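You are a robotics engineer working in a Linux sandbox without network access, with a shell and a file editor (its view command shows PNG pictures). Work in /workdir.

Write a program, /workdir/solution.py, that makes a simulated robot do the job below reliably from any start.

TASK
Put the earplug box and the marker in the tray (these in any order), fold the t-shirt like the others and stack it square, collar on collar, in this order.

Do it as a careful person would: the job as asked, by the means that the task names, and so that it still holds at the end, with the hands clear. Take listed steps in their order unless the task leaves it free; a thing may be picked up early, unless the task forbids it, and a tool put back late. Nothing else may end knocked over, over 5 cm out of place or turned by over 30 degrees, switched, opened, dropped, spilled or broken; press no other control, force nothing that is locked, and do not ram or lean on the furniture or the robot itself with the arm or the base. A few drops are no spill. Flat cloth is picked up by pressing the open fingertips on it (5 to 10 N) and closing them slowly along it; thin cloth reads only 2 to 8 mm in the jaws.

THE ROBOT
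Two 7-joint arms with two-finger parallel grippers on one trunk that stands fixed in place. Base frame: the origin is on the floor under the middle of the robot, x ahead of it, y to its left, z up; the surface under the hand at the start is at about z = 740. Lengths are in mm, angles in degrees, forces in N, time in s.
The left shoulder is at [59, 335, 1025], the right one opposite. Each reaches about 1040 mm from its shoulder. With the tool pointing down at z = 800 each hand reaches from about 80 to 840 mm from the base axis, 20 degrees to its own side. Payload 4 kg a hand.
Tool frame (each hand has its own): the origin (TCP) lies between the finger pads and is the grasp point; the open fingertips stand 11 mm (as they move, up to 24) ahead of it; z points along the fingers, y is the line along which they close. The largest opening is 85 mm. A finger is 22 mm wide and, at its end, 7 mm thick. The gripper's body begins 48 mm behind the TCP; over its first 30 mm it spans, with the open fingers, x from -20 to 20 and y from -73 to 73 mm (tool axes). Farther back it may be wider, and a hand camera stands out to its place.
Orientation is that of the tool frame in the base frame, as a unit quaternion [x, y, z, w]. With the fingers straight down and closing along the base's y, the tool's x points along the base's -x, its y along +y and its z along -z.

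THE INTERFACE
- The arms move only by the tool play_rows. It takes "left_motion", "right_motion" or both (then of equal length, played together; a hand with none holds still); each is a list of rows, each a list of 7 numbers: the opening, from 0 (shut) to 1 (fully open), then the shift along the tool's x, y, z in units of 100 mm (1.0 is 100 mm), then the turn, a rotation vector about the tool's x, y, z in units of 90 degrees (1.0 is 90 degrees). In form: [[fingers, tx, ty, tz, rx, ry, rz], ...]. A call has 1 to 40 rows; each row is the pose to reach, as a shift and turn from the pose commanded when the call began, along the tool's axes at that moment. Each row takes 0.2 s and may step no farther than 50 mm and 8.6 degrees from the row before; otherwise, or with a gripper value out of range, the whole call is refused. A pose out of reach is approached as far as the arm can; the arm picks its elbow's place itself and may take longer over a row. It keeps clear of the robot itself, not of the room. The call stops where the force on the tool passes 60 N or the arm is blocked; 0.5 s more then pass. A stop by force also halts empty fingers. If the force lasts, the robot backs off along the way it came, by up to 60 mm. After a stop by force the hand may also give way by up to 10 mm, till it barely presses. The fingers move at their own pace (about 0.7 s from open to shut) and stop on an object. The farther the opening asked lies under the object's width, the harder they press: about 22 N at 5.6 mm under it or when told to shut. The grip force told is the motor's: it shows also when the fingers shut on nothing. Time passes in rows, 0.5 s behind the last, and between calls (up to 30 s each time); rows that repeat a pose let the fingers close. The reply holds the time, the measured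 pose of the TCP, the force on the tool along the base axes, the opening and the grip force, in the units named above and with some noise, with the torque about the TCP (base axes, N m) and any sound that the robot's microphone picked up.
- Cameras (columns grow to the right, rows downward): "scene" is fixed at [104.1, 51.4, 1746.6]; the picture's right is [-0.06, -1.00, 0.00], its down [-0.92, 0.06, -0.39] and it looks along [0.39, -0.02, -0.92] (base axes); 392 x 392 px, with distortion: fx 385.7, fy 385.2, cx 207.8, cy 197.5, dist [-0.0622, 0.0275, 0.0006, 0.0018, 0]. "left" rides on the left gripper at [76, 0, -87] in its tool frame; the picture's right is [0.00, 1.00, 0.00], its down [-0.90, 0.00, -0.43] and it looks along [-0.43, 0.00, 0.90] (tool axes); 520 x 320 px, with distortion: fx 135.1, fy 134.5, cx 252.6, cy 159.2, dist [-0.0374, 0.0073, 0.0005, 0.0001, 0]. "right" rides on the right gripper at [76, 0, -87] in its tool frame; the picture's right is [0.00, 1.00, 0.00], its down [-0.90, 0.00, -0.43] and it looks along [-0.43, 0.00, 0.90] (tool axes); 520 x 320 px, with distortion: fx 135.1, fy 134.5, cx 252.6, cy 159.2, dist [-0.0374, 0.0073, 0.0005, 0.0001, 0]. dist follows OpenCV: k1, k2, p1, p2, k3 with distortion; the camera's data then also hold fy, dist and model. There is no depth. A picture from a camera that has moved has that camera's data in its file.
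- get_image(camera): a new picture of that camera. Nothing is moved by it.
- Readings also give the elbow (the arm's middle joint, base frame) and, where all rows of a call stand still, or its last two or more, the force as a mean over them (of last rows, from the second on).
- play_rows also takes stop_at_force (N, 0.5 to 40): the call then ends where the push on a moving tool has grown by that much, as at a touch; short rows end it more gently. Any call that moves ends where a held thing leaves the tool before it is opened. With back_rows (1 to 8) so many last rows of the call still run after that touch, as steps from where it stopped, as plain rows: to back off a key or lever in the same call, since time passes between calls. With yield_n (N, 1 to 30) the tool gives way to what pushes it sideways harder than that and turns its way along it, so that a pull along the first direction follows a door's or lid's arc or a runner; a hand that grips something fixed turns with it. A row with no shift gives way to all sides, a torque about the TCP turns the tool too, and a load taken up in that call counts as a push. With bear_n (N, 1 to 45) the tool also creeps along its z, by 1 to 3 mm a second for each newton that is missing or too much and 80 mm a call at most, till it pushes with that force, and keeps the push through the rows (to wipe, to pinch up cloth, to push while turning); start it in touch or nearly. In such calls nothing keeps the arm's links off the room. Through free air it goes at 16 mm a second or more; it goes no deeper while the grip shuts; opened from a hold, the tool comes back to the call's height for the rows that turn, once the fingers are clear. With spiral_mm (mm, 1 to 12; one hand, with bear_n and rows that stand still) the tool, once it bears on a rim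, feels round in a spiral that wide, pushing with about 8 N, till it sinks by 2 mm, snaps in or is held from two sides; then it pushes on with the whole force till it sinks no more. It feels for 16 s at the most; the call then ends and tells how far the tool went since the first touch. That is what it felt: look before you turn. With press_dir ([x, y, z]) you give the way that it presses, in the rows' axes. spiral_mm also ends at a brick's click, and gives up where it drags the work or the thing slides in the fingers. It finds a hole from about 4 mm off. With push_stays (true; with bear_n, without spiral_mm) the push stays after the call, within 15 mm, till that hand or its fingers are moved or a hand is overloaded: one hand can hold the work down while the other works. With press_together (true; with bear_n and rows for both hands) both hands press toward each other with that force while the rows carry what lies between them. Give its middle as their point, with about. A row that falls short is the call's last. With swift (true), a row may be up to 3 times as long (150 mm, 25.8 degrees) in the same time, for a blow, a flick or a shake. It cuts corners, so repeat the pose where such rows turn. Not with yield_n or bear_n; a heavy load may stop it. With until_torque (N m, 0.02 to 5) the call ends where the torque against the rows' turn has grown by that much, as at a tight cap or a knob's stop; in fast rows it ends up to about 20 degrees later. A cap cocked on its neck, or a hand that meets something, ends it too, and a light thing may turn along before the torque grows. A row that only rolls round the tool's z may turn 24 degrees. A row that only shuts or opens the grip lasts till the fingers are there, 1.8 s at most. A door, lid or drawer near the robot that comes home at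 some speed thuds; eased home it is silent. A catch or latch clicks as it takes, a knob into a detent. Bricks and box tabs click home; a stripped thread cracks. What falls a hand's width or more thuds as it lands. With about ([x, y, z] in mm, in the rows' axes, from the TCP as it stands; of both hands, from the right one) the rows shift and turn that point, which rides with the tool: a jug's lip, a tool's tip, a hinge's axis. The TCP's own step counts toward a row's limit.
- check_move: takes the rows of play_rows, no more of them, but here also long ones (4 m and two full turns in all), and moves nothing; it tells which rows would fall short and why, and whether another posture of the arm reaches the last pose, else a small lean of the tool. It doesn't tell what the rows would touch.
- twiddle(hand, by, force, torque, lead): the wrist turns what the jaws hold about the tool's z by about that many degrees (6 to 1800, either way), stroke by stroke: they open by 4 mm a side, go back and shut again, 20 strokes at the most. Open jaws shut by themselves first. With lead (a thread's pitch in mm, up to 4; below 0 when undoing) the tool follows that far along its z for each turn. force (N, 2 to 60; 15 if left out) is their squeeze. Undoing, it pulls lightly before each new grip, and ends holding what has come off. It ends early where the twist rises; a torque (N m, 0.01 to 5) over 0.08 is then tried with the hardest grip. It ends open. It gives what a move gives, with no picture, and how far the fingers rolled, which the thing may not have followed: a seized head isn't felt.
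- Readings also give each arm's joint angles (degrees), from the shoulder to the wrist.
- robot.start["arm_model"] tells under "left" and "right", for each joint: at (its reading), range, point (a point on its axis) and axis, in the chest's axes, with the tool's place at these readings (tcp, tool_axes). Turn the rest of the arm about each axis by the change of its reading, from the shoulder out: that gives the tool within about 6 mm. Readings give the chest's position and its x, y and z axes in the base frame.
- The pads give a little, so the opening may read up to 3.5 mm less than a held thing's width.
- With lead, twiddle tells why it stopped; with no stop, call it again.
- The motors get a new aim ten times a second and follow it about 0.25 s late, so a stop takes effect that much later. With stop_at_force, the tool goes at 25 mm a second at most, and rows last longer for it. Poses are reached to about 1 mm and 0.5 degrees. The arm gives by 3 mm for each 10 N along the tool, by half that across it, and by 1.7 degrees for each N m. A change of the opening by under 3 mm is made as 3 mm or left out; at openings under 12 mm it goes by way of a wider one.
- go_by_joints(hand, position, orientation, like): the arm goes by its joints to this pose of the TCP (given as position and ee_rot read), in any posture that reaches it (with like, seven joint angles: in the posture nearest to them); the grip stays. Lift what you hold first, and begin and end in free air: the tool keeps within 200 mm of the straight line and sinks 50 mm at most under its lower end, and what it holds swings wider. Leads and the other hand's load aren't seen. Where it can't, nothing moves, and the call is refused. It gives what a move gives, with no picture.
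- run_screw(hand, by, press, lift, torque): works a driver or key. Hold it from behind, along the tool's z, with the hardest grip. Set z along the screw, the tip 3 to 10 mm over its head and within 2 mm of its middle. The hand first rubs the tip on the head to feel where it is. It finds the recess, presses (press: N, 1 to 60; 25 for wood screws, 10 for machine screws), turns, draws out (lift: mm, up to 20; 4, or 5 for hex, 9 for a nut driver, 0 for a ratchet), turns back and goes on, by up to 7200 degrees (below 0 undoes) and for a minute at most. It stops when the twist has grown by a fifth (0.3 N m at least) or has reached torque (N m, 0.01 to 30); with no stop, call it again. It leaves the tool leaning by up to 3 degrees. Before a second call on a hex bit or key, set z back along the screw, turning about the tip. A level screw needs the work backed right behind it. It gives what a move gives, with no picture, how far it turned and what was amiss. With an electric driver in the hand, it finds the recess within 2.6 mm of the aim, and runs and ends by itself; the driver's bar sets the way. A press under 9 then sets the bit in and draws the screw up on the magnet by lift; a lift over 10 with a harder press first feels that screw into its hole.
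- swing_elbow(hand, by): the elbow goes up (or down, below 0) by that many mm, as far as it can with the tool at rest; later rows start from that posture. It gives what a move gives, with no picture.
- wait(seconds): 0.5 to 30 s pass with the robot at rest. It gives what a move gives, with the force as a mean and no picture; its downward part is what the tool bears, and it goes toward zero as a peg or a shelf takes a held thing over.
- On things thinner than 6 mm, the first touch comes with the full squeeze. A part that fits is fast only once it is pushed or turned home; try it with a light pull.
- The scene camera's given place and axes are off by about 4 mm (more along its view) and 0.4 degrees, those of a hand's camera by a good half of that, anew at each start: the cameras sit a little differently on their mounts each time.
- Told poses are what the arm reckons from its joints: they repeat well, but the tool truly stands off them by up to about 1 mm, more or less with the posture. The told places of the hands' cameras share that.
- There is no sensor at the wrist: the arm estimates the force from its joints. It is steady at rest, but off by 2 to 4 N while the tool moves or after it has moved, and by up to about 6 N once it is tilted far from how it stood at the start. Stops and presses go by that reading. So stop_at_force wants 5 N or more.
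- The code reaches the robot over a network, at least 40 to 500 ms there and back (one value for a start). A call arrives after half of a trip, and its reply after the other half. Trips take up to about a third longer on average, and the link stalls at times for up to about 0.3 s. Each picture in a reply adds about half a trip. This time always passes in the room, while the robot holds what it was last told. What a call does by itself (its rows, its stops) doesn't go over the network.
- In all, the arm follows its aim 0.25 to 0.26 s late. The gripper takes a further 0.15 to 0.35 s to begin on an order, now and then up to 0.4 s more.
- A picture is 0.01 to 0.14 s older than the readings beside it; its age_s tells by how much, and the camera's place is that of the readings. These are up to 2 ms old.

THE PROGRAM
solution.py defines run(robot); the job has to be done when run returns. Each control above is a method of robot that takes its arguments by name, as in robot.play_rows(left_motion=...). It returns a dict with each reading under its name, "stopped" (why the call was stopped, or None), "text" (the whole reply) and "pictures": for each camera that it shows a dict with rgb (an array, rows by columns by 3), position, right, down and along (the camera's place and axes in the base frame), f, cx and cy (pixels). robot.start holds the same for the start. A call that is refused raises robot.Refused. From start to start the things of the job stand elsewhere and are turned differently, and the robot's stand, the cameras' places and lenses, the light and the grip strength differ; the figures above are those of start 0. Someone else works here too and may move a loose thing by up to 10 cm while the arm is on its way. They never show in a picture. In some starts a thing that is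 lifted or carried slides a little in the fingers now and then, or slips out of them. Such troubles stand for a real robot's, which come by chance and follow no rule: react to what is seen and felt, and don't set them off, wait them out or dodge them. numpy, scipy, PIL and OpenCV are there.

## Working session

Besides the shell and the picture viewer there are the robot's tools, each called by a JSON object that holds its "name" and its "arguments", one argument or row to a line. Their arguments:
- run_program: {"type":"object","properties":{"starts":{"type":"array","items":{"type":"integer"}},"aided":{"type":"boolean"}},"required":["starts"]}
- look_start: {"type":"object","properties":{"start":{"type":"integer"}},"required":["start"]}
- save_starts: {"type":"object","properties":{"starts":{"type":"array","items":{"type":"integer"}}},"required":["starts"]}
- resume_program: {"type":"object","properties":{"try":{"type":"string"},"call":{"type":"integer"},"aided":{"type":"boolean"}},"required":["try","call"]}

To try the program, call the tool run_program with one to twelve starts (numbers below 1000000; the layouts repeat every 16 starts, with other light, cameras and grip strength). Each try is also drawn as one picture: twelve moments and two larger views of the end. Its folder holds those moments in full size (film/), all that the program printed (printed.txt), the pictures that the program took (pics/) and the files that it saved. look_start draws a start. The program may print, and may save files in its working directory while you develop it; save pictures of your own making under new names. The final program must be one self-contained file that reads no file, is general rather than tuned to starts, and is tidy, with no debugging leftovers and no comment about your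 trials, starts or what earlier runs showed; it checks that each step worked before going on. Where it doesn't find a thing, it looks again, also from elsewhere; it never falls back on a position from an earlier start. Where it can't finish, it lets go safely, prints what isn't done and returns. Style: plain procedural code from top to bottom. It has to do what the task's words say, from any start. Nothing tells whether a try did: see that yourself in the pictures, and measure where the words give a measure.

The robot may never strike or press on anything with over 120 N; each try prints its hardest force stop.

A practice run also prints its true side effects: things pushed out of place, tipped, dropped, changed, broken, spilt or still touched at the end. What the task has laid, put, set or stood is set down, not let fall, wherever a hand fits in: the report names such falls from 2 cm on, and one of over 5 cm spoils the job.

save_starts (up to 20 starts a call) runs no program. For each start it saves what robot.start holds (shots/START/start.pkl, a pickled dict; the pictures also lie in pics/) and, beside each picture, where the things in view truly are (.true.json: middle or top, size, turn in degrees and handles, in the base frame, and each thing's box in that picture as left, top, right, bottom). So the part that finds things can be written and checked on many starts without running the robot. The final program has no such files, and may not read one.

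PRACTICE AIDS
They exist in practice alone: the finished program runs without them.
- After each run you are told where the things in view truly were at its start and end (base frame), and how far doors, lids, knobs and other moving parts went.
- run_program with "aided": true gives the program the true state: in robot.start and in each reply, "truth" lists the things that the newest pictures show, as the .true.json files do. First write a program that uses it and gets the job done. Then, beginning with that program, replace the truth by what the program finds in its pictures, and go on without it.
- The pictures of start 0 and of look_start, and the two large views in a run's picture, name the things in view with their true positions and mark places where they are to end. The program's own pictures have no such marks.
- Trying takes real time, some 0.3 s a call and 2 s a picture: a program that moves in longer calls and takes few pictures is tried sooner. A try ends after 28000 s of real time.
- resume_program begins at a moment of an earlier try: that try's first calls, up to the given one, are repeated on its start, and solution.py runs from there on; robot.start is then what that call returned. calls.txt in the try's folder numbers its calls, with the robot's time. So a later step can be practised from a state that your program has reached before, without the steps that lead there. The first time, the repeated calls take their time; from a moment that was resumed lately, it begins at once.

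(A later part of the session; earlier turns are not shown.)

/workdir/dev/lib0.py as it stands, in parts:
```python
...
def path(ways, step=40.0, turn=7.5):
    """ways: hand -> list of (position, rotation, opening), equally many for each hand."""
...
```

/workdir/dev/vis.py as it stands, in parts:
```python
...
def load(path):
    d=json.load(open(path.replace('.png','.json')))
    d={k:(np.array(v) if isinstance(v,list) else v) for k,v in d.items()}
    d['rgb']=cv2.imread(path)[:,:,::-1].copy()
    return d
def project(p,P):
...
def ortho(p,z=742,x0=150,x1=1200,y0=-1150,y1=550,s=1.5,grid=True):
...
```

```bash
cd /workdir; ls runs/003_start1 runs/003_start1/*/; grep -E "^  t=|^\[|force|truth" runs/003_start1/printed.txt | cut -c1-250; cat runs/003_start1/calls.txt | cut -c1-200
```

```text
runs/003_start1:
calls.txt
film
film.png
pics
printed.txt
solution.py

runs/003_start1/film/:
00_0s.png
01_5s.png
02_5s.png
03_10s.png
04_18s.png
05_22s.png
06_22s.png
07_27s.png
08_32s.png
09_34s.png
10_34s.png
11_35s.png

runs/003_start1/pics/:
000_left.json
000_left.png
000_right.json
000_right.png
000_scene.json
000_scene.png
002_right.json
002_right.png
003_scene.json
003_scene.png
005_right.json
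005_right.png
008_left.json
008_left.png
012_left.json
012_left.png
014_left.json
014_left.png
015_right.json
015_right.png
016_scene.json
016_scene.png
018_left.json
018_left.png
019_right.json
019_right.png
020_scene.json
020_scene.png
023_left.json
023_left.png
024_right.json
024_right.png
025_scene.json
025_scene.png
[{'name': 'earplug box', 'centre': [321.0, 70.0, 751.0], 'size': [55.0, 40.0, 22.0], 'yaw': -39.0, 'tilt': 0, 'foot_top_z': [740.0, 762.0]}, {'name': 'tray inside', 'top': [381.0, 245.0, 744.0], 'size': [100.0, 150.0], 'yaw': -95.0}, {'name': 'marker
  t=3.7 real 3.3 n=13 None r [580.7, -602.2, 1040.4] err 100 F[1.6, 0.9, 1.8] w85.2 l [445.1, 114.2, 1053.7] err 15 F[0.0, 0.2, -2.1] w85.2
left_wrist_force: [0.0, 0.2, -2.1]
left_grasp_force: 0.0
right_wrist_force: [1.6, 0.9, 1.8]
right_grasp_force: 0.0
[]
   truth {'name': 'red t-shirt', 'centre': [694.0, -223.0, 742.0], 'corners': [[292.0, -35.0, 742.0], [370.0, -526.0, 742.0], [923.0, -563.0, 742.0], [806.0, 171.0, 742.0]], 'top_z': 746.0, 'own_corners': [[370.0, -526.0, 742.0], [292.0, -35.0, 742.0
   truth {'name': 'folded red t-shirt', 'centre': [709.0, -737.0, 769.0], 'size': [286.0, 372.0, 20.0], 'yaw': -88.0, 'tilt': 0, 'foot_top_z': [760.0, 779.0]}
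   truth {'name': 'folded red t-shirt', 'centre': [715.0, -732.0, 750.0], 'size': [286.0, 372.0, 20.0], 'yaw': -91.0, 'tilt': 0, 'foot_top_z': [740.0, 760.0]}
  t=6.1 real 1.0 n=5 None r [581.6, -609.3, 1029.5] err 171 F[1.9, -0.5, 1.5] w85.2
   truth {'name': 'red t-shirt', 'centre': [694.0, -223.0, 742.0], 'corners': [[292.0, -35.0, 742.0], [370.0, -526.0, 742.0], [923.0, -563.0, 742.0], [806.0, 171.0, 742.0]], 'top_z': 746.0, 'own_corners': [[370.0, -526.0, 742.0], [292.0, -35.0, 742.0
   truth {'name': 'folded red t-shirt', 'centre': [709.0, -737.0, 769.0], 'size': [286.0, 372.0, 20.0], 'yaw': -88.0, 'tilt': 0, 'foot_top_z': [760.0, 779.0]}
   truth {'name': 'folded red t-shirt', 'centre': [715.0, -732.0, 750.0], 'size': [286.0, 372.0, 20.0], 'yaw': -91.0, 'tilt': 0, 'foot_top_z': [740.0, 760.0]}
  t=10.2 real 3.0 n=9 None r [501.0, -400.1, 1049.2] err 1 F[0.6, 1.4, 1.9] w85.2 l [336.0, -66.3, 791.0] err 2 F[1.0, 0.6, -1.2] w42.8
   truth {'name': 'red t-shirt', 'centre': [694.0, -223.0, 742.0], 'corners': [[292.0, -35.0, 742.0], [370.0, -526.0, 742.0], [923.0, -563.0, 742.0], [806.0, 171.0, 742.0]], 'top_z': 746.0, 'own_corners': [[370.0, -526.0, 742.0], [292.0, -35.0, 742.0
  t=13.3 real 8.7 n=11 stopped in row 8 (left hand): the force on the tool changed by as much as was asked; the commanded pose now lies on the row's line, as far along as the tool got l [334.9, -65.5, 764.7] err 25 F[0.4, 1.2, 1.2] w42.8
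left_wrist_force: [0.4, 1.2, 1.2]
left_grasp_force: 0.4
right_wrist_force: [0.7, 1.6, 2.1]
right_grasp_force: 0.3
stopped in row 8 (left hand): the force on the tool changed by as much as was asked; the commanded pose now lies on the row's line, as far along as the tool got
  t=17.9 real 41.9 n=14 None l [336.4, -66.4, 766.3] err 2 F[-0.2, -1.5, 6.9] w4.0
left_wrist_force: [-0.2, -1.5, 6.9]
left_mean force: [-0.05, 0.7, 7.04]
left_grasp_force: 21.9
right_wrist_force: [0.6, 1.5, 1.9]
right_mean force: [0.65, 1.51, 1.98]
right_grasp_force: 0.1
   truth {'name': 'red t-shirt', 'centre': [689.0, -218.0, 742.0], 'corners': [[306.0, -44.0, 744.0], [357.0, -510.0, 742.0], [910.0, -561.0, 742.0], [817.0, 163.0, 741.0]], 'top_z': 758.0, 'own_corners': [[357.0, -510.0, 742.0], [306.0, -44.0, 744.0
  t=20.7 real 22.0 n=6 None l [348.7, -99.5, 896.0] err 4 F[-1.0, 0.5, -0.8] w4.0
left_wrist_force: [-1.0, 0.5, -0.8]
left_grasp_force: 21.9
right_wrist_force: [0.6, 1.6, 1.9]
right_grasp_force: 0.0
   truth {'name': 'red t-shirt', 'centre': [681.0, -220.0, 753.0], 'corners': [[354.0, -509.0, 742.0], [901.0, -567.0, 743.0], [912.0, 34.0, 741.0], [318.0, -88.0, 849.0]], 'top_z': 887.0, 'own_corners': [[354.0, -509.0, 742.0], [318.0, -88.0, 849.0]
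  t=25.8 real 30.8 n=8 None l [359.1, -249.5, 788.9] err 2 F[-0.3, 0.5, -0.4] w4.0
   truth {'name': 'red t-shirt', 'centre': [677.0, -236.0, 745.0], 'corners': [[355.0, -509.0, 742.0], [902.0, -566.0, 743.0], [989.0, -82.0, 742.0], [317.0, -169.0, 749.0]], 'top_z': 785.0, 'own_corners': [[355.0, -509.0, 742.0], [329.0, -226.0, 755
  t=32.5 real 20.7 n=16 None l [399.5, 100.9, 998.0] err 2 F[-0.6, 0.5, -0.1] w43.1
   truth {'name': 'red t-shirt', 'centre': [677.0, -235.0, 745.0], 'corners': [[355.0, -509.0, 742.0], [902.0, -566.0, 743.0], [989.0, -82.0, 742.0], [317.0, -167.0, 743.0]], 'top_z': 785.0, 'own_corners': [[355.0, -509.0, 742.0], [331.0, -221.0, 753
1 3.7 s play_rows
2 4.2 s get_image
3 4.8 s get_image
4 6.1 s play_rows
5 6.6 s get_image
6 10.2 s play_rows
7 10.7 s get_image
8 13.3 s play_rows
9 17.9 s play_rows
10 18.4 s get_image
11 20.7 s play_rows
12 21.1 s get_image
13 21.7 s get_image
14 22.4 s get_image
15 25.8 s play_rows
16 26.2 s get_image
17 26.8 s get_image
18 27.5 s get_image
19 32.5 s play_rows
20 32.9 s get_image
21 33.5 s get_image
22 34.1 s get_image
```

View /workdir/runs/003_start1/film.png

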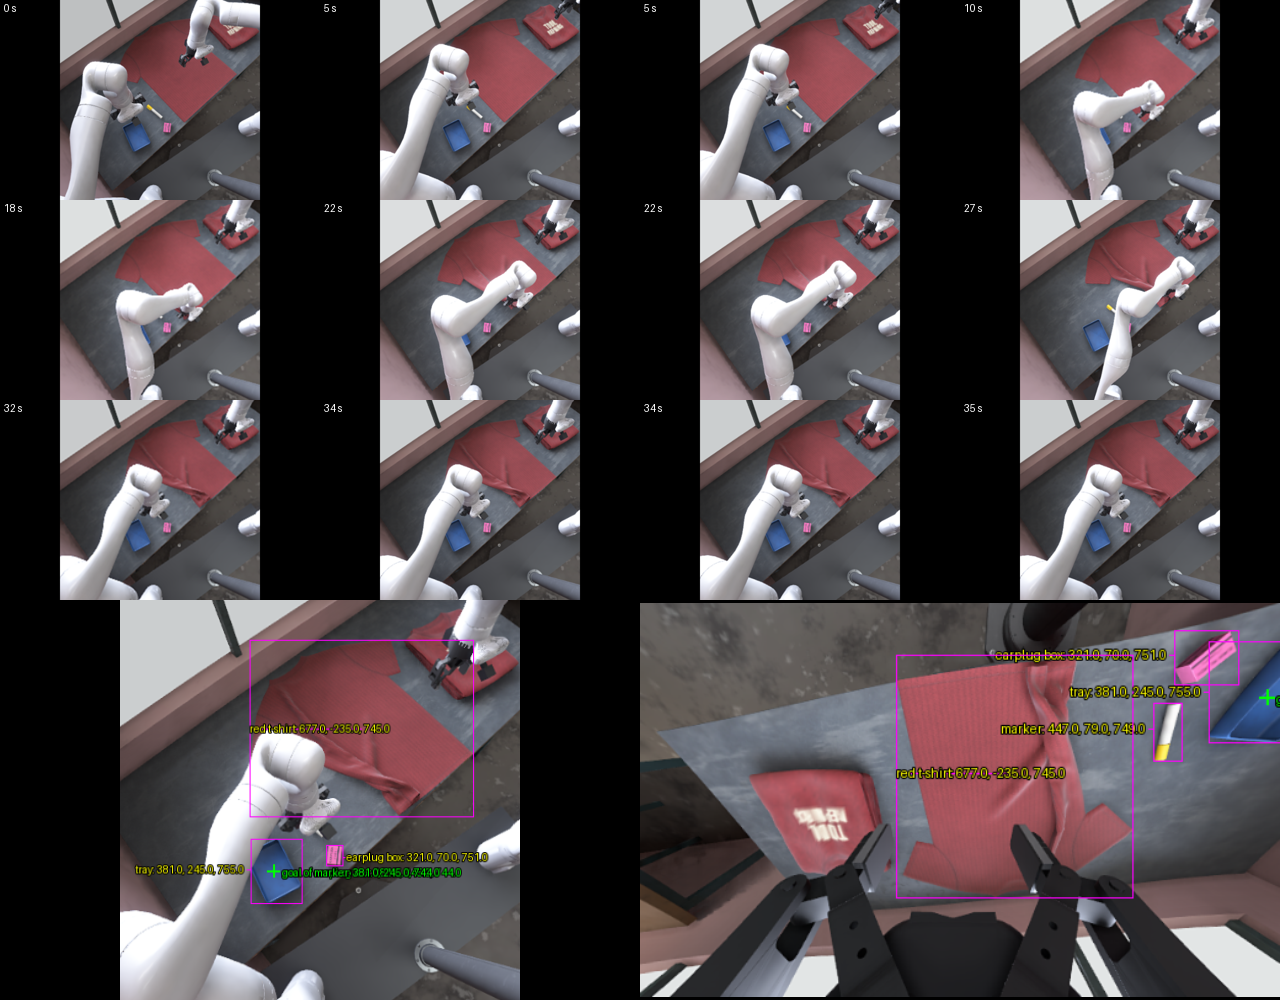

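```bash
cd /workdir; sed -n 2,22p runs/003_start1/printed.txt | cut -c1-600; python3 -c "
import cv2,numpy as np
n=['002_right','008_left','012_left','014_left','015_right','018_left','019_right','023_left']
ims=[cv2.resize(cv2.imread(f'runs/003_start1/pics/{k}.png'),None,fx=1.5,fy=1.5,interpolation=cv2.INTER_CUBIC) for k in n]
cv2.imwrite('/tmp/m.png',np.vstack([np.hstack(ims[r*2:r*2+2]) for r in range(4)]))
"
```

```text
  t=3.7 real 3.3 n=13 None r [580.7, -602.2, 1040.4] err 100 F[1.6, 0.9, 1.8] w85.2 l [445.1, 114.2, 1053.7] err 15 F[0.0, 0.2, -2.1] w85.2
time_s: 3.7
left_position: [445.1, 114.2, 1053.7]
left_ee_rot: [0.0, 1.0, 0.0, 0.0]
left_wrist_force: [0.0, 0.2, -2.1]
left_torque: [-0.04, 0.22, 0.12]
left_gripper_width: 85.2
left_grasp_force: 0.0
left_joint angles: [-7.5, 29.2, -60.1, 81.4, 25.2, 83.7, 127.9]
left_elbow: [258.0, 364.9, 1394.9]
right_position: [580.7, -602.2, 1040.4]
right_ee_rot: [0.001, 1.0, -0.001, 0.004]
right_wrist_force: [1.6, 0.9, 1.8]
right_torque: [-0.19, 0.1, 0.11]
right_gripper_width: 85.2
right_grasp_force: 0.0
right_joint angles: [-48.5, 66.4, -106.5, 47.7, 82.2, 117.2, 175.3]
right_elbow: [304.0, -626.0, 1199.0]
right hand out of reach, approached as far as the arm can: row 11 (row 11: joint 6, 7 at its end (1 is at the shoulder); short by 21.0 mm and 0.0 degrees)
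left joints allow a turn about the tool's z of: [80.0, -330.0]
right joints allow a turn about the tool's z of: [360.0, 0.0]
```

View /tmp/m.png

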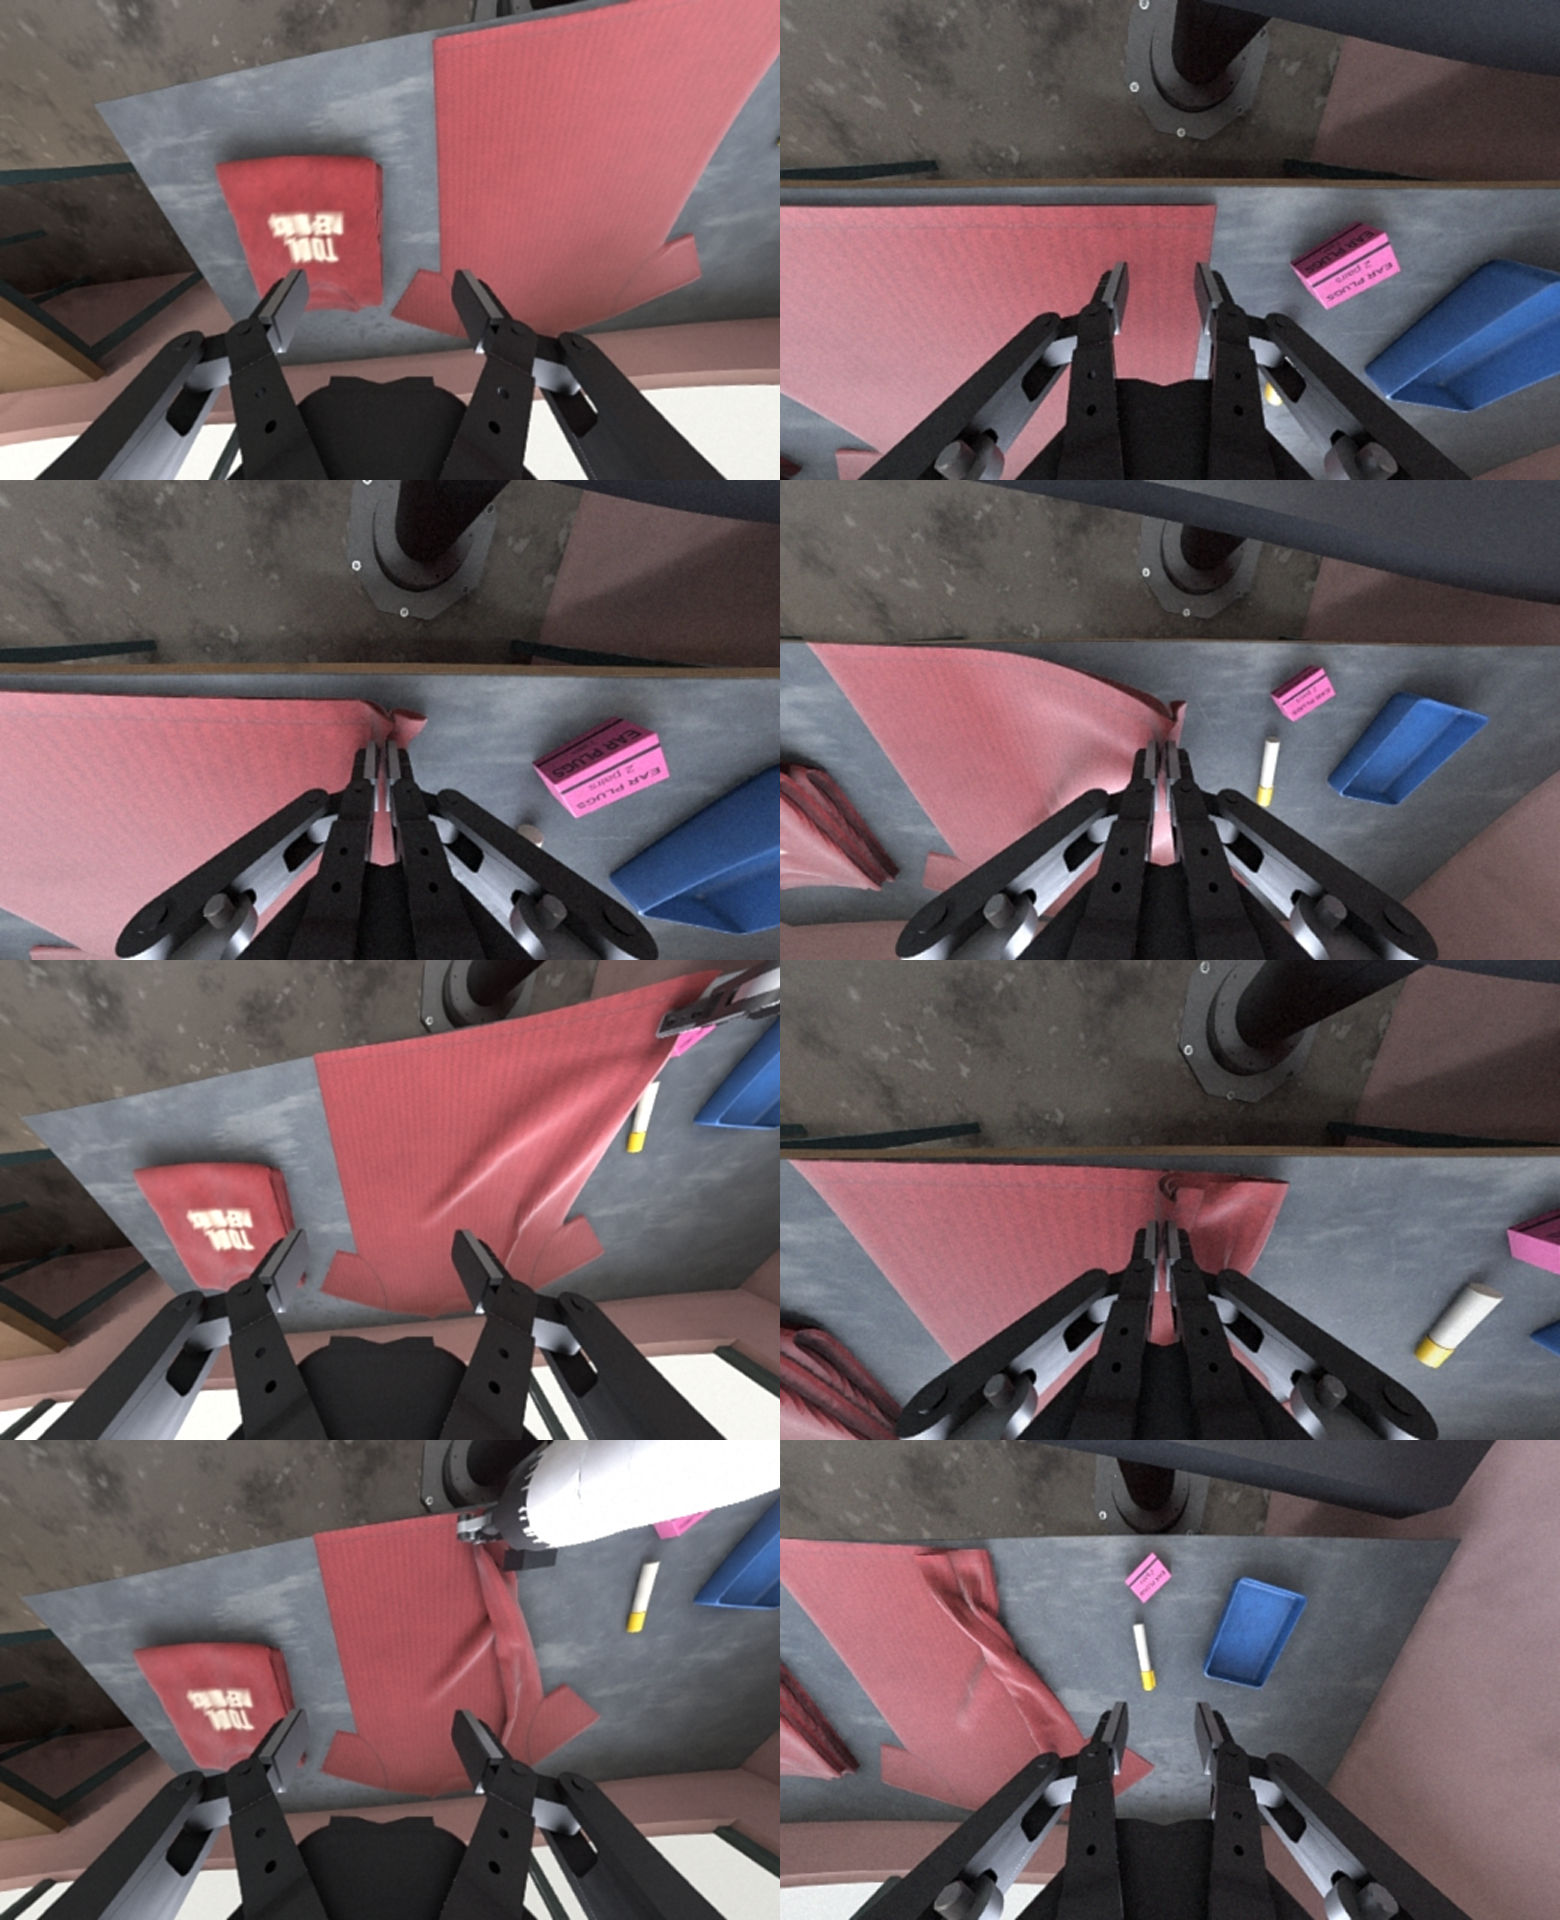

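```bash
cd /workdir; which gcc g++ cc clang tcc as ld rustc go 2>/dev/null; cat > dev/kin.py <<'E'
import numpy as np, pickle
from scipy.spatial.transform import Rotation as Rot
D=pickle.load(open('/workdir/shots/0/start.pkl','rb'))
M=D['arm_model']; CH=np.array([0,0,1024.8])
def fk(h,q):
    m=M[h]; R=np.eye(3); t=np.zeros(3); pts=[]; axs=[]
    for i in range(7):
        p=np.array(m['point'][i]); a=np.array(m['axis'][i]); a=a/np.linalg.norm(a)
        pts.append(R@p+t+CH); axs.append(R@a)
        Ri=Rot.from_rotvec(a*np.radians(q[i]-m['at'][i])).as_matrix()
        t=t+R@(p-Ri@p); R=R@Ri
    return R@np.array(m['tcp'])+t+CH, R@np.array(m['tool_axes']).T, np.array(pts), np.array(axs)
def tool(yaw=0.0, tilt=0.0, toward=0.0):
    down = Rot.from_euler("z", yaw, degrees=True) * Rot.from_quat([0, 1, 0, 0])
    a = np.radians(toward)
    return Rot.from_rotvec(np.radians(tilt) * np.array([np.sin(a), -np.cos(a), 0])) * down
if __name__=='__main__':
    print(fk('left',[30.9, 44.6, -45.9, 83.1, 33.3, 66.9, 88.9])[0], fk('right',[-48.5, 66.4, -106.5, 47.7, 82.2, 117.2, 175.3])[0])
    print(tool(0,30,0).as_matrix())
E
python3 dev/kin.py
python3 -c "
import sys; sys.path.insert(0,'dev')
from vis import *
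ims=[ortho(load(f'shots/{i}/pics/000_right.png'),z=779,x0=380,x1=1000,y0=-1020,y1=-450,s=2) for i in range(16)]
cv2.imwrite('/tmp/o.png',np.vstack([np.hstack(ims[r*4:r*4+4]) for r in range(4)]))
# shirt frame
import numpy as np
a=np.array([370,-526.]);b=np.array([292,-35.]); o=(a+b)/2; v=(b-a)/np.linalg.norm(b-a); u=np.array([v[1],-v[0]])
print(np.linalg.norm(b-a),u,v)
for p in ([817,163],[930,-552],[1003,-174]): print((p-o)@u,(p-o)@v)
ims=[]
for f in ('shots/14/pics/000_scene.png','runs/003_start1/pics/003_scene.png'):
  p=load(f)
  U,V=np.meshgrid(np.arange(780,-40,-1.),np.arange(420,-420,-1.),indexing='ij')
  P=np.concatenate([o+U[...,None]*u+V[...,None]*v,np.full(U.shape+(1,),742.)],-1)
  x,y=project(p,P); im=cv2.remap(p['rgb'][:,:,::-1].copy(),x.astype('f4'),y.astype('f4'),cv2.INTER_CUBIC)
  for k in range(0,780,50): im[780-k,::4]=(0,255,255); cv2.putText(im,str(k),(0,780-k),0,.4,(0,255,255))
  for k in range(-400,401,50): im[::4,420-k]=(0,255,255); cv2.putText(im,str(k),(420-k,12),0,.4,(0,255,255))
  ims.append(im)
cv2.imwrite('/tmp/o2.png',np.hstack(ims))
"
```

```text
[348.73823375 -98.99675407 895.80874169] [ 580.23584839 -602.76906326 1040.2314531 ]
[[-0.8660254  0.         0.5      ]
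 [ 0.         1.         0.       ]
 [-0.5        0.        -0.8660254]]
497.15691687836346 [0.98761575 0.15689211] [-0.15689211  0.98761575]
549.5629060449077 361.75801622006395
548.9856235205045 -362.1160520714359
680.3867924113783 -0.25042395222364633
```

View /tmp/o.png

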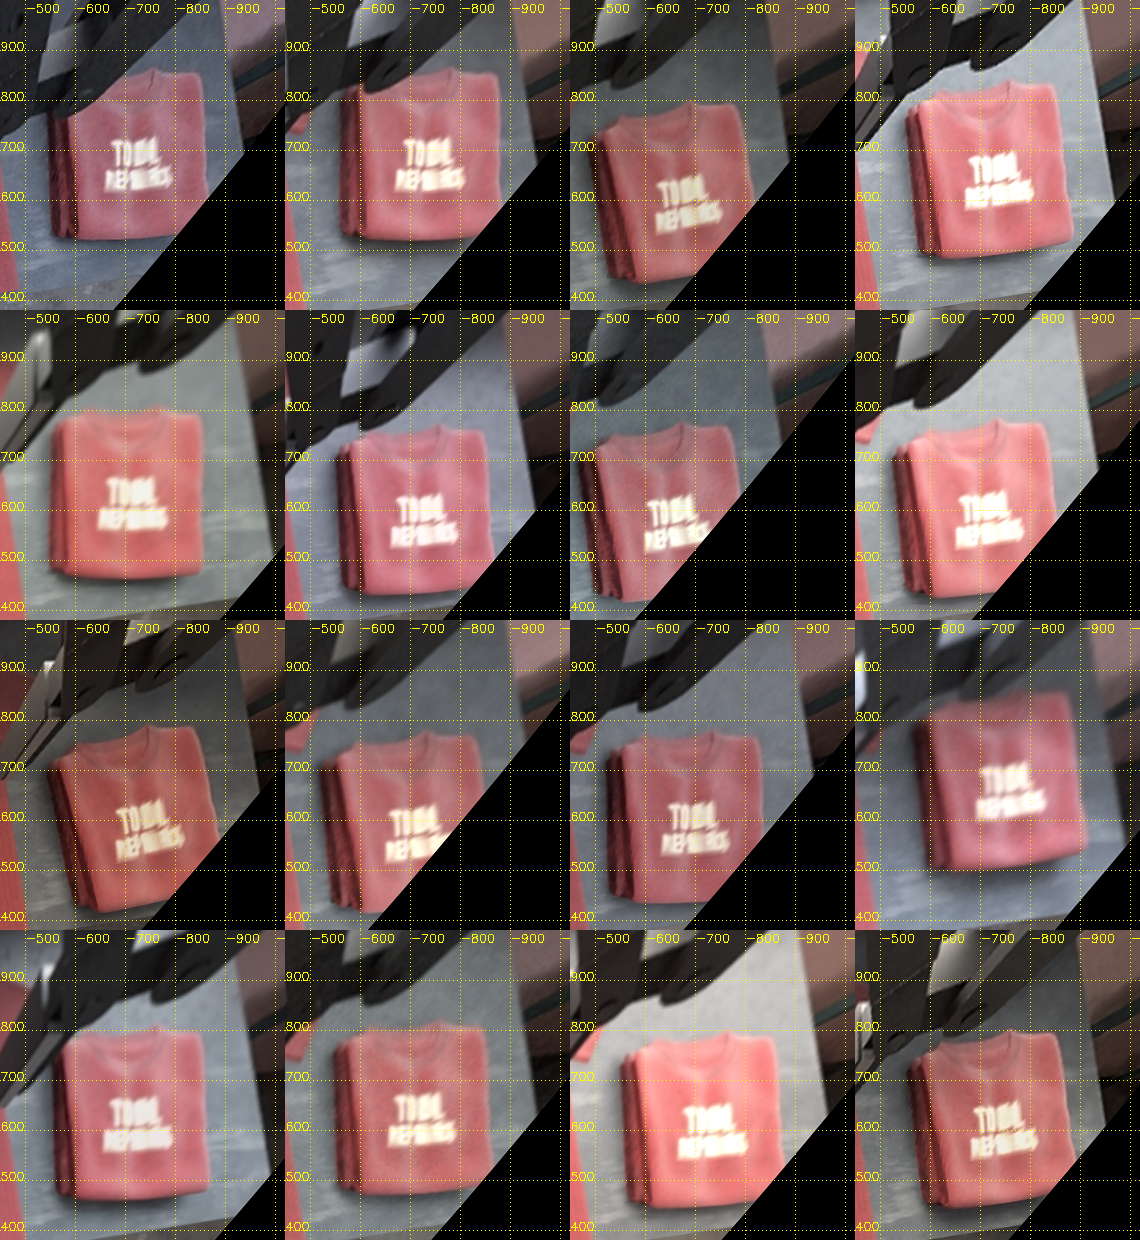

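View /tmp/o2.png

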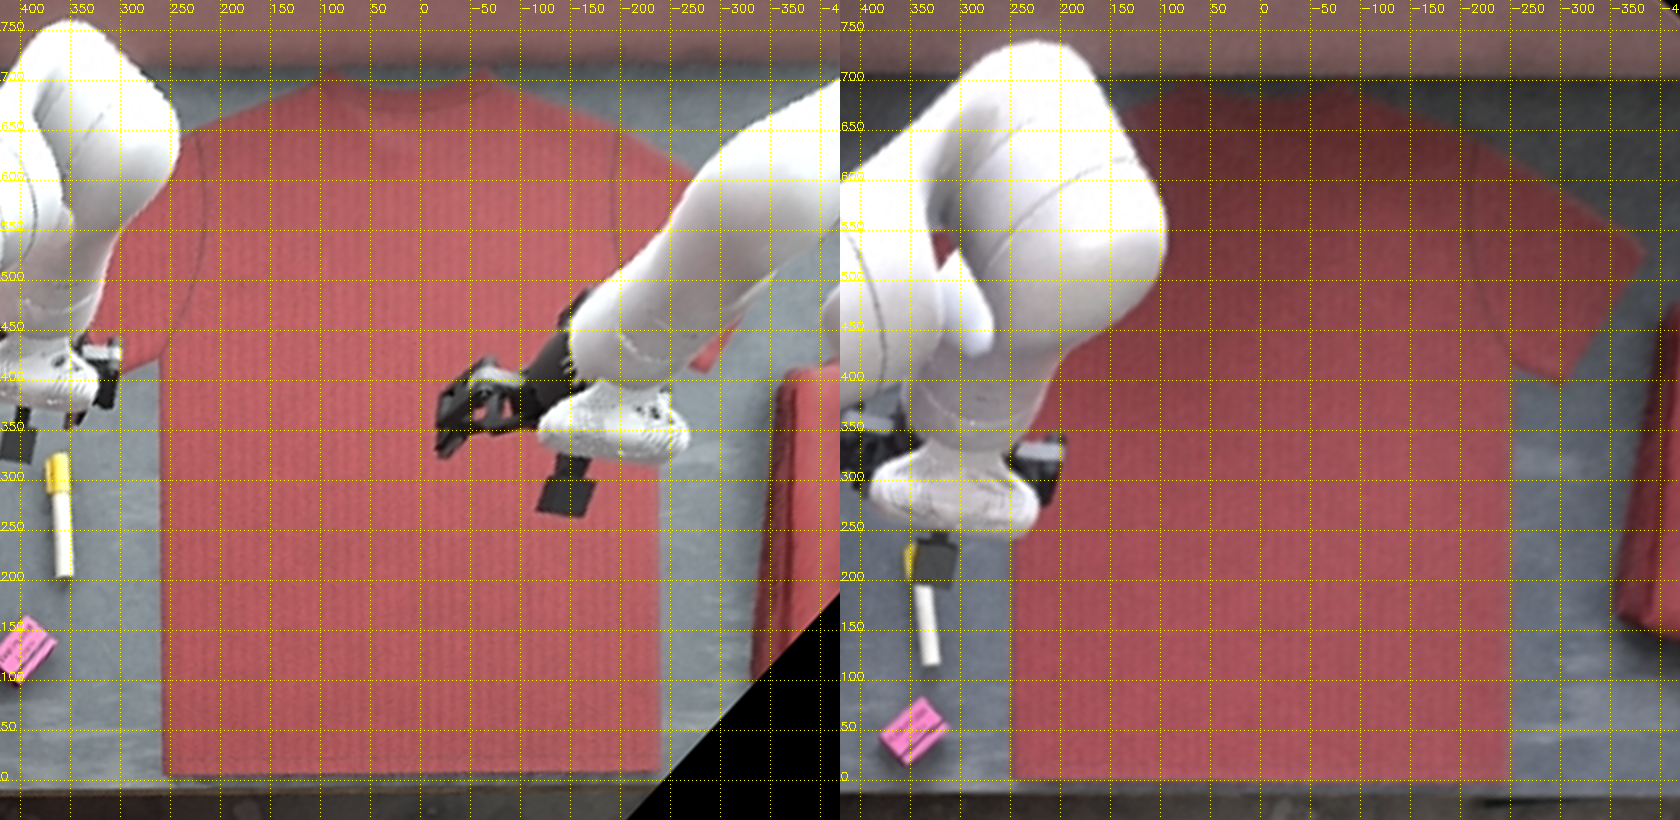

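```bash
cd /workdir; cat >> dev/kin.py <<'E'

SH={'left':np.array([59.,335,1025]),'right':np.array([59.,-335,1025])}
def ik_all(h,p,R,n=72):
    """all swivel solutions by numeric continuation from the start posture"""
    out=[]
    from scipy.optimize import least_squares
    q=np.array(M[h]['at'],float)
    w=np.array(p)-309.5*R.as_matrix()[:,2]; s=SH[h]; d=np.linalg.norm(w-s)
    if d>734: return d,[]
    e=(w-s)/d; a=(420.8**2-314.4**2+d*d)/(2*d); r=np.sqrt(420.8**2-a*a)
    up=np.array([0,0,1.])-e*e[2]; up/=np.linalg.norm(up); side=np.cross(up,e)*(1 if h=='left' else -1)
    for sw in (0,20,40,60,80):
        el=s+a*e+r*(np.cos(np.radians(sw))*up+np.sin(np.radians(sw))*side)
        def f(q):
            P,Rm,pts,_=fk(h,q)
            return np.r_[P-p,300*Rot.from_matrix(Rm@R.as_matrix().T).as_rotvec(),0.5*(pts[3]-el)]
        q=least_squares(f,q,max_nfev=40).x
        out.append((sw,np.round((q+180)%360-180).astype(int).tolist()))
    return d,out
E
python3 -c "
import sys; sys.path.insert(0,'dev')
from kin import *
def t(h,p,*a):
    d,o=ik_all(h,np.array(p,float),tool(*a)); print(h,p,a,round(d),[x for x in o if x[0] in (0,40)])
t('left',[385,-505,765],9+90,40,-81)
t('left',[385,-505,765],9+270,40,-81)
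t('left',[350,-330,785],9+90,40,-81)
t('right',[891,-556,765],-180+9,35,9)
t('right',[823,-127,785],-180+9,35,9)
t('right',[778,156,765],-180+30,35,30)
t('left',[315,-50,765],9+90,35,-81)
t('left',[340,-225,785],9+90,35,-81)
t('left',[332,-158,765],9+90,0,0)
t('left',[270,-165,1060],9+90,0,0)
t('right',[370,-396,765],9-90,0,0)
t('right',[310,-400,1060],9-90,0,0)
t('right',[715,-880,800],9-90,30,-40)
t('right',[600,-600,1100],-180,20,-25)
"
```

```text
left [385, -505, 765] (99, 40, -81) 708 [(0, [66, 78, 3, 33, -24, 32, 31]), (40, [57, 82, -38, 32, 35, 33, 7])]
left [385, -505, 765] (279, 40, -81) 708 [(0, [66, 78, 3, 33, 156, -32, 31]), (40, [57, 82, -38, 32, -145, -33, 7])]
left [350, -330, 785] (99, 40, -81) 536 [(0, [62, 54, 2, 89, -95, 14, 110]), (40, [37, 64, -44, 88, -83, -18, 123])]
right [891, -556, 765] (-171, 35, 9) 702 [(0, [-21, 76, 2, 35, -29, 42, 47]), (40, [-30, 80, -39, 34, 25, 41, 26])]
right [823, -127, 785] (-171, 35, 9) 616 [(0, [17, 60, 1, 68, 11, 17, -17]), (40, [-2, 68, -43, 67, 79, 36, -57])]
right [778, 156, 765] (-150, 35, 30) 694 [(0, [36, 73, 2, 40, 2, 32, -7]), (40, [25, 78, -39, 39, 59, 39, -31])]
left [315, -50, 765] (99, 35, -81) 310 [(0, [43, 43, 2, 134, -136, 33, 174]), (40, [8, 57, -49, 132, 151, 27, -100])]
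left [340, -225, 785] (99, 35, -81) 461 [(0, [57, 46, 1, 105, -105, 15, 125]), (40, [27, 58, -48, 104, -76, -20, 116])]
left [332, -158, 765] (99, 0, 0) 566 [(0, [62, 51, 2, 82, -2, 47, 22]), (40, [38, 61, -46, 80, 47, 59, -13])]
left [270, -165, 1060] (99, 0, 0) 643 [(0, [68, 32, 3, 60, -1, 88, 15]), (40, [44, 41, -54, 59, 32, 94, -6])]
right [370, -396, 765] (-81, 0, 0) 321 [(0, [-11, 33, 2, 131, -3, 16, 115]), (40, [-50, 49, -56, 129, 69, 42, 42])]
right [310, -400, 1060] (-81, 0, 0) 431 [(0, [-15, -6, 1, 110, 0, 76, 115]), (40, [75, -28, 60, 111, 24, 84, 78])]
right [715, -880, 800] (-81, 30, -40) 699 [(0, [-40, 71, 2, 36, -3, 43, 140]), (40, [-49, 76, -40, 35, 48, 48, 123])]
right [600, -600, 1100] (-180, 20, -25) 617 [(0, [-26, 26, 1, 66, -2, 68, 28]), (40, [-56, 37, -61, 65, 39, 75, 3])]
```

```bash
cd /workdir; cat > dev/lib1.py <<'E'
import time
import numpy as np
import cv2
from scipy.spatial.transform import Rotation as Rot

HANDS = ("left", "right")
SHOULDER = {"left": np.array([59.0, 335.0, 1025.0]), "right": np.array([59.0, -335.0, 1025.0])}
TIP = 23.0
WRIST = 309.5 + TIP
TABLE = 740.0
S = {}


def unit(deg):
    return np.array([np.cos(np.radians(deg)), np.sin(np.radians(deg))])


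def heading(vec):
    return float(np.degrees(np.arctan2(vec[1], vec[0])))


def wrap(deg, centre=0.0, period=360.0):
    return (deg - centre + period / 2) % period - period / 2 + centre


# A hand's state is [x, y, z of the fingertips, heading of the camera side, lean x, lean y, opening in mm].
def state(xy, z, head, lean=(0.0, 0.0), opening=0.0):
    return np.array([xy[0], xy[1], z, head, lean[0], lean[1], opening], float)


def rotation(s):
    swing = Rot.from_rotvec(np.radians([s[5], -s[4], 0.0]))
    return swing * Rot.from_euler("z", s[3], degrees=True) * Rot.from_quat([1, 0, 0, 0])


def now(hand):
    r = S["last"]
    rot = Rot.from_quat(r[hand + "_ee_rot"])
    z = rot.apply([0, 0, 1])
    lean = z[:2] / max(np.hypot(*z[:2]), 1e-9) * np.degrees(np.arccos(np.clip(-z[2], -1, 1)))
    x = (Rot.from_rotvec(np.radians([lean[1], -lean[0], 0.0])).inv() * rot).apply([1, 0, 0])
    tip = np.array(r[hand + "_position"]) + TIP * z
    return state(tip, tip[2], wrap(heading(x), -50 if hand == "left" else 50), lean, S["opening"][hand])


def lean_for(hand, xy, z, toward=None, least=0.0, span=705.0):
    way = unit(heading(np.array(xy) - SHOULDER[hand][:2]) if toward is None else toward)
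    best = None
    for tilt in np.arange(least, 75.0, 1.0):
        t = np.radians(tilt)
        wrist = np.r_[np.array(xy) - WRIST * np.sin(t) * way, z + WRIST * np.cos(t)]
        d = np.linalg.norm(wrist - SHOULDER[hand])
        if best is None or d < best[0]:
            best = (d, tilt)
        if d <= span:
            break
    return best[1] * way


def play(paths, **options):
    n = max(len(p) for p in paths.values())
    paths = {h: list(p) + [p[-1]] * (n - len(p)) for h, p in paths.items()}
    for i in range(0, n, 40):
        motions = {}
        for h, p in paths.items():
            back = Rot.from_quat(S["last"][h + "_ee_rot"]).inv()
            rows = []
            for s in p[i:i + 40]:
                rot = rotation(s)
                shift = back.apply(s[:3] - TIP * rot.apply([0, 0, 1]) - S["last"][h + "_position"])
                rows.append([float(np.clip(s[6] / 85, 0, 1)), *(shift / 100).tolist(), *((back * rot).as_rotvec() / (np.pi / 2)).tolist()])
            motions[h + "_motion"] = rows
            S["opening"][h] = p[i:i + 40][-1][6]
        t = time.time()
        r = S["last"] = S["robot"].play_rows(**motions, **options)
        S["calls"] += 1
        print("#%d t=%.1f real %.0f n=%d" % (S["calls"], r["time_s"], time.time() - t, len(rows)), r["stopped"] or "", *["| %s %s e%s F%s w%.1f" % (h[0], np.round(now(h)[:6]).astype(int).tolist(), np.round(now(h)[:3] - paths[h][i:i+40][-1][:3]).astype(int).tolist(), np.round(r[h + "_wrist_force"]).astype(int).tolist(), r[h + "_gripper_width"]) for h in paths])
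        for line in r["text"].split("\n"):
            if not line.startswith(("time_s", "left_", "right_", "chest", "left joints", "right joints", "stopped", "truth")) and line.strip(): print("     !!", line[:300], r["left_joint angles"], r["right_joint angles"])
        if r["stopped"]:
            break
    return r


def line(ways, step=45.0, turn=8.0):
    cur = {h: now(h) for h in ways}
    out = {h: [] for h in ways}
    for k in range(max(len(w) for w in ways.values())):
        nxt = {h: np.array(w[min(k, len(w) - 1)], float) for h, w in ways.items()}
        n = 1
        for h in ways:
            d = nxt[h] - cur[h]
            angle = np.hypot(abs(d[3]), np.linalg.norm(d[4:6])) + 0.3 * min(abs(d[3]), np.linalg.norm(d[4:6]))
            n = max(n, int(np.ceil(np.linalg.norm(d[:3]) / step)), int(np.ceil(angle / turn)))
        for h in ways:
            out[h] += [cur[h] + (nxt[h] - cur[h]) * i / n for i in range(1, n + 1)]
        cur = nxt
    return out


def move(ways, step=45.0, turn=8.0, **options):
    return play(line(ways, step, turn), **options)


def changed(s, dxy=(0, 0), dz=0.0, z=None, opening=None):
    s = np.array(s, float)
    s[:2] += dxy
    s[2] = s[2] + dz if z is None else z
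    s[6] = s[6] if opening is None else opening
    return s


def snap(*cams):
    out = []
    for c in cams:
        r = S["robot"].get_image(camera=c)
        S["calls"] += 1
        out.append(r["pictures"][c])
        for t in r.get("truth", []):
            S["truth"][t["name"] if t["name"] != "folded red t-shirt" or t["centre"][2] > 760 else "lower"] = t
    t = S["truth"].get("red t-shirt")
    if t: print("#%d   truth" % S["calls"], {k: v for k, v in t.items() if k not in ("name", "box")})
    return out


def begin(robot):
    S.update(robot=robot, last=robot.start, calls=0, truth={t["name"]: t for t in robot.start.get("truth", [])})
    S["opening"] = {h: robot.start[h + "_gripper_width"] if robot.start[h + "_grasp_force"] < 5 else 0.0 for h in HANDS}
    print("wall clock", time.time())


def touch_z(s, thick=2.0):
    return TABLE + thick + 11 * np.sin(np.radians(np.linalg.norm(s[4:6])))


def pinch(grips, force=7.0, rows=7):
    """grips: hand -> (state with open fingers just over the cloth, shift of the middle while they shut)"""
    paths = {}
    for h, (s, shift) in grips.items():
        s = changed(now(h), opening=s[6])
        paths[h] = [s] * 2 + [changed(s, np.array(shift) * f, opening=s[6] * (1 - f)) for f in np.r_[np.linspace(0, 1, rows + 1)[1:], 1, 1]]
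    return play(paths, bear_n=force)
E
cat > dev/e2.py <<'E'

def small_things():
    T = S["truth"]
    tray = T["tray"]; c = np.array(tray["centre"][:2]); along = wrap(tray["yaw"] + 90, 0, 180)
    for name, off, opening, grip_head, width in (("earplug box", 23, 75, T["earplug box"]["yaw"] + 90, 55), ("marker", -22, 40, T["marker"]["yaw"], 18)):
        xy = np.array(T[name]["centre"][:2])
        head = wrap(grip_head, -120, 180)
        s = state(xy, 743, head, opening=opening)
        move({"left": [changed(s, z=850), changed(s, z=790), s]})
        play({"left": [changed(s, opening=0)]})
        h2 = wrap(along + (90 if width == 55 else 0), -120, 180)
        e = state(c + off * unit(along + 90), 749, h2)
        move({"left": [changed(s, z=790, opening=0), changed(e, z=790), e]}, step=30)
        play({"left": [changed(e, opening=width + 10)]})
        move({"left": [changed(e, z=850, opening=width + 10)]})


def side_fold(o, axis, side, half=140.0):
    u, v = unit(axis), unit(axis + 90) * side
    at = lambda a, b: o + a * u + b * v
    cuff = np.array([131.0, 83.0]) / 155.08
    normal = np.array([-cuff[1], cuff[0]])
    g = np.array([526.0, 385.0]) - 28 * cuff - 24 * normal
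    g2 = g - 18 * normal
    head = axis + side * 32.4
    far = state(at(*g), 0, head, lean_for("right", at(*g), 750, head), 36)
    far[2] = touch_z(far) + 2
    hem = state(at(28, 232), 0, axis - 90, lean_for("left", at(28, 232), 750, axis - 90, least=25), 36)
    hem[2] = touch_z(hem) + 2
    move({"right": [changed(far, z=830), changed(far, dz=25), far], "left": [changed(hem, z=830), changed(hem, dz=25), hem]})
    pinch({"right": (far, at(*g2) - at(*g)), "left": (hem, 18 * u)})
    paths = {"left": [], "right": []}
    for h, s, (a, b) in (("right", far, g2), ("left", hem, (46, 232))):
        L = b - half
        land = at(a, half - L + 8)
        e = state(land, 760, s[3], s[4:6]) if h == "left" else state(land, 760, axis - side * 15, lean_for(h, land, 760))
        s = state(at(a, b), s[2], s[3], s[4:6])
        for f in np.linspace(0, 1, 21)[1:]:
            phi = np.pi * f
            r = (abs(np.cos(phi)) ** 1.5 + abs(np.sin(phi)) ** 1.5) ** (-1 / 1.5)
            p = s + (e - s) * (1 - r * np.cos(phi)) / 2
            p[2] += 0.8 * L * r * np.sin(phi)
            paths[h].append(p)
    play({h: p[:10] for h, p in paths.items()})
    snap("scene")
    play({h: p[10:] for h, p in paths.items()})
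    snap("right", "left")
    ends = {h: changed(p[-1], opening=36) for h, p in paths.items()}
    move({h: [e, e, e, changed(e, -15 * v, dz=25), changed(e, -20 * v, z=850)] for h, e in ends.items()})


def survey():
    move({"left": [state((400, 0), 1000, -90, (0, 0), 85)], "right": [state((600, -400), 1000, 90, lean_for("right", (600, -400), 1000, 0), 85)]})
    snap("left", "right", "scene")


def run(robot):
    begin(robot)
    c = np.array(S["truth"]["red t-shirt"]["own_corners"])[:, :2]
    o = (c[0] + c[1]) / 2
    axis = heading(c[1] - c[0]) - 90
    small_things()
    survey()
    move({"right": [state((650, -480), 950, 0, (25, -5), 85)]})
    side_fold(o, axis, -1)
    survey()
    move({"left": [state((330, 100), 900, -81, (4, -25), 85)], "right": [state((750, -200), 950, 20, (25, 5), 85)]})
    side_fold(o, axis, 1)
    move({"right": [state((750, -400), 950, 20, (25, 0), 85)]})
    survey()
    print("wall clock", time.time())
E
cat dev/lib1.py dev/e2.py > solution.py
```

```text
(no output)
```

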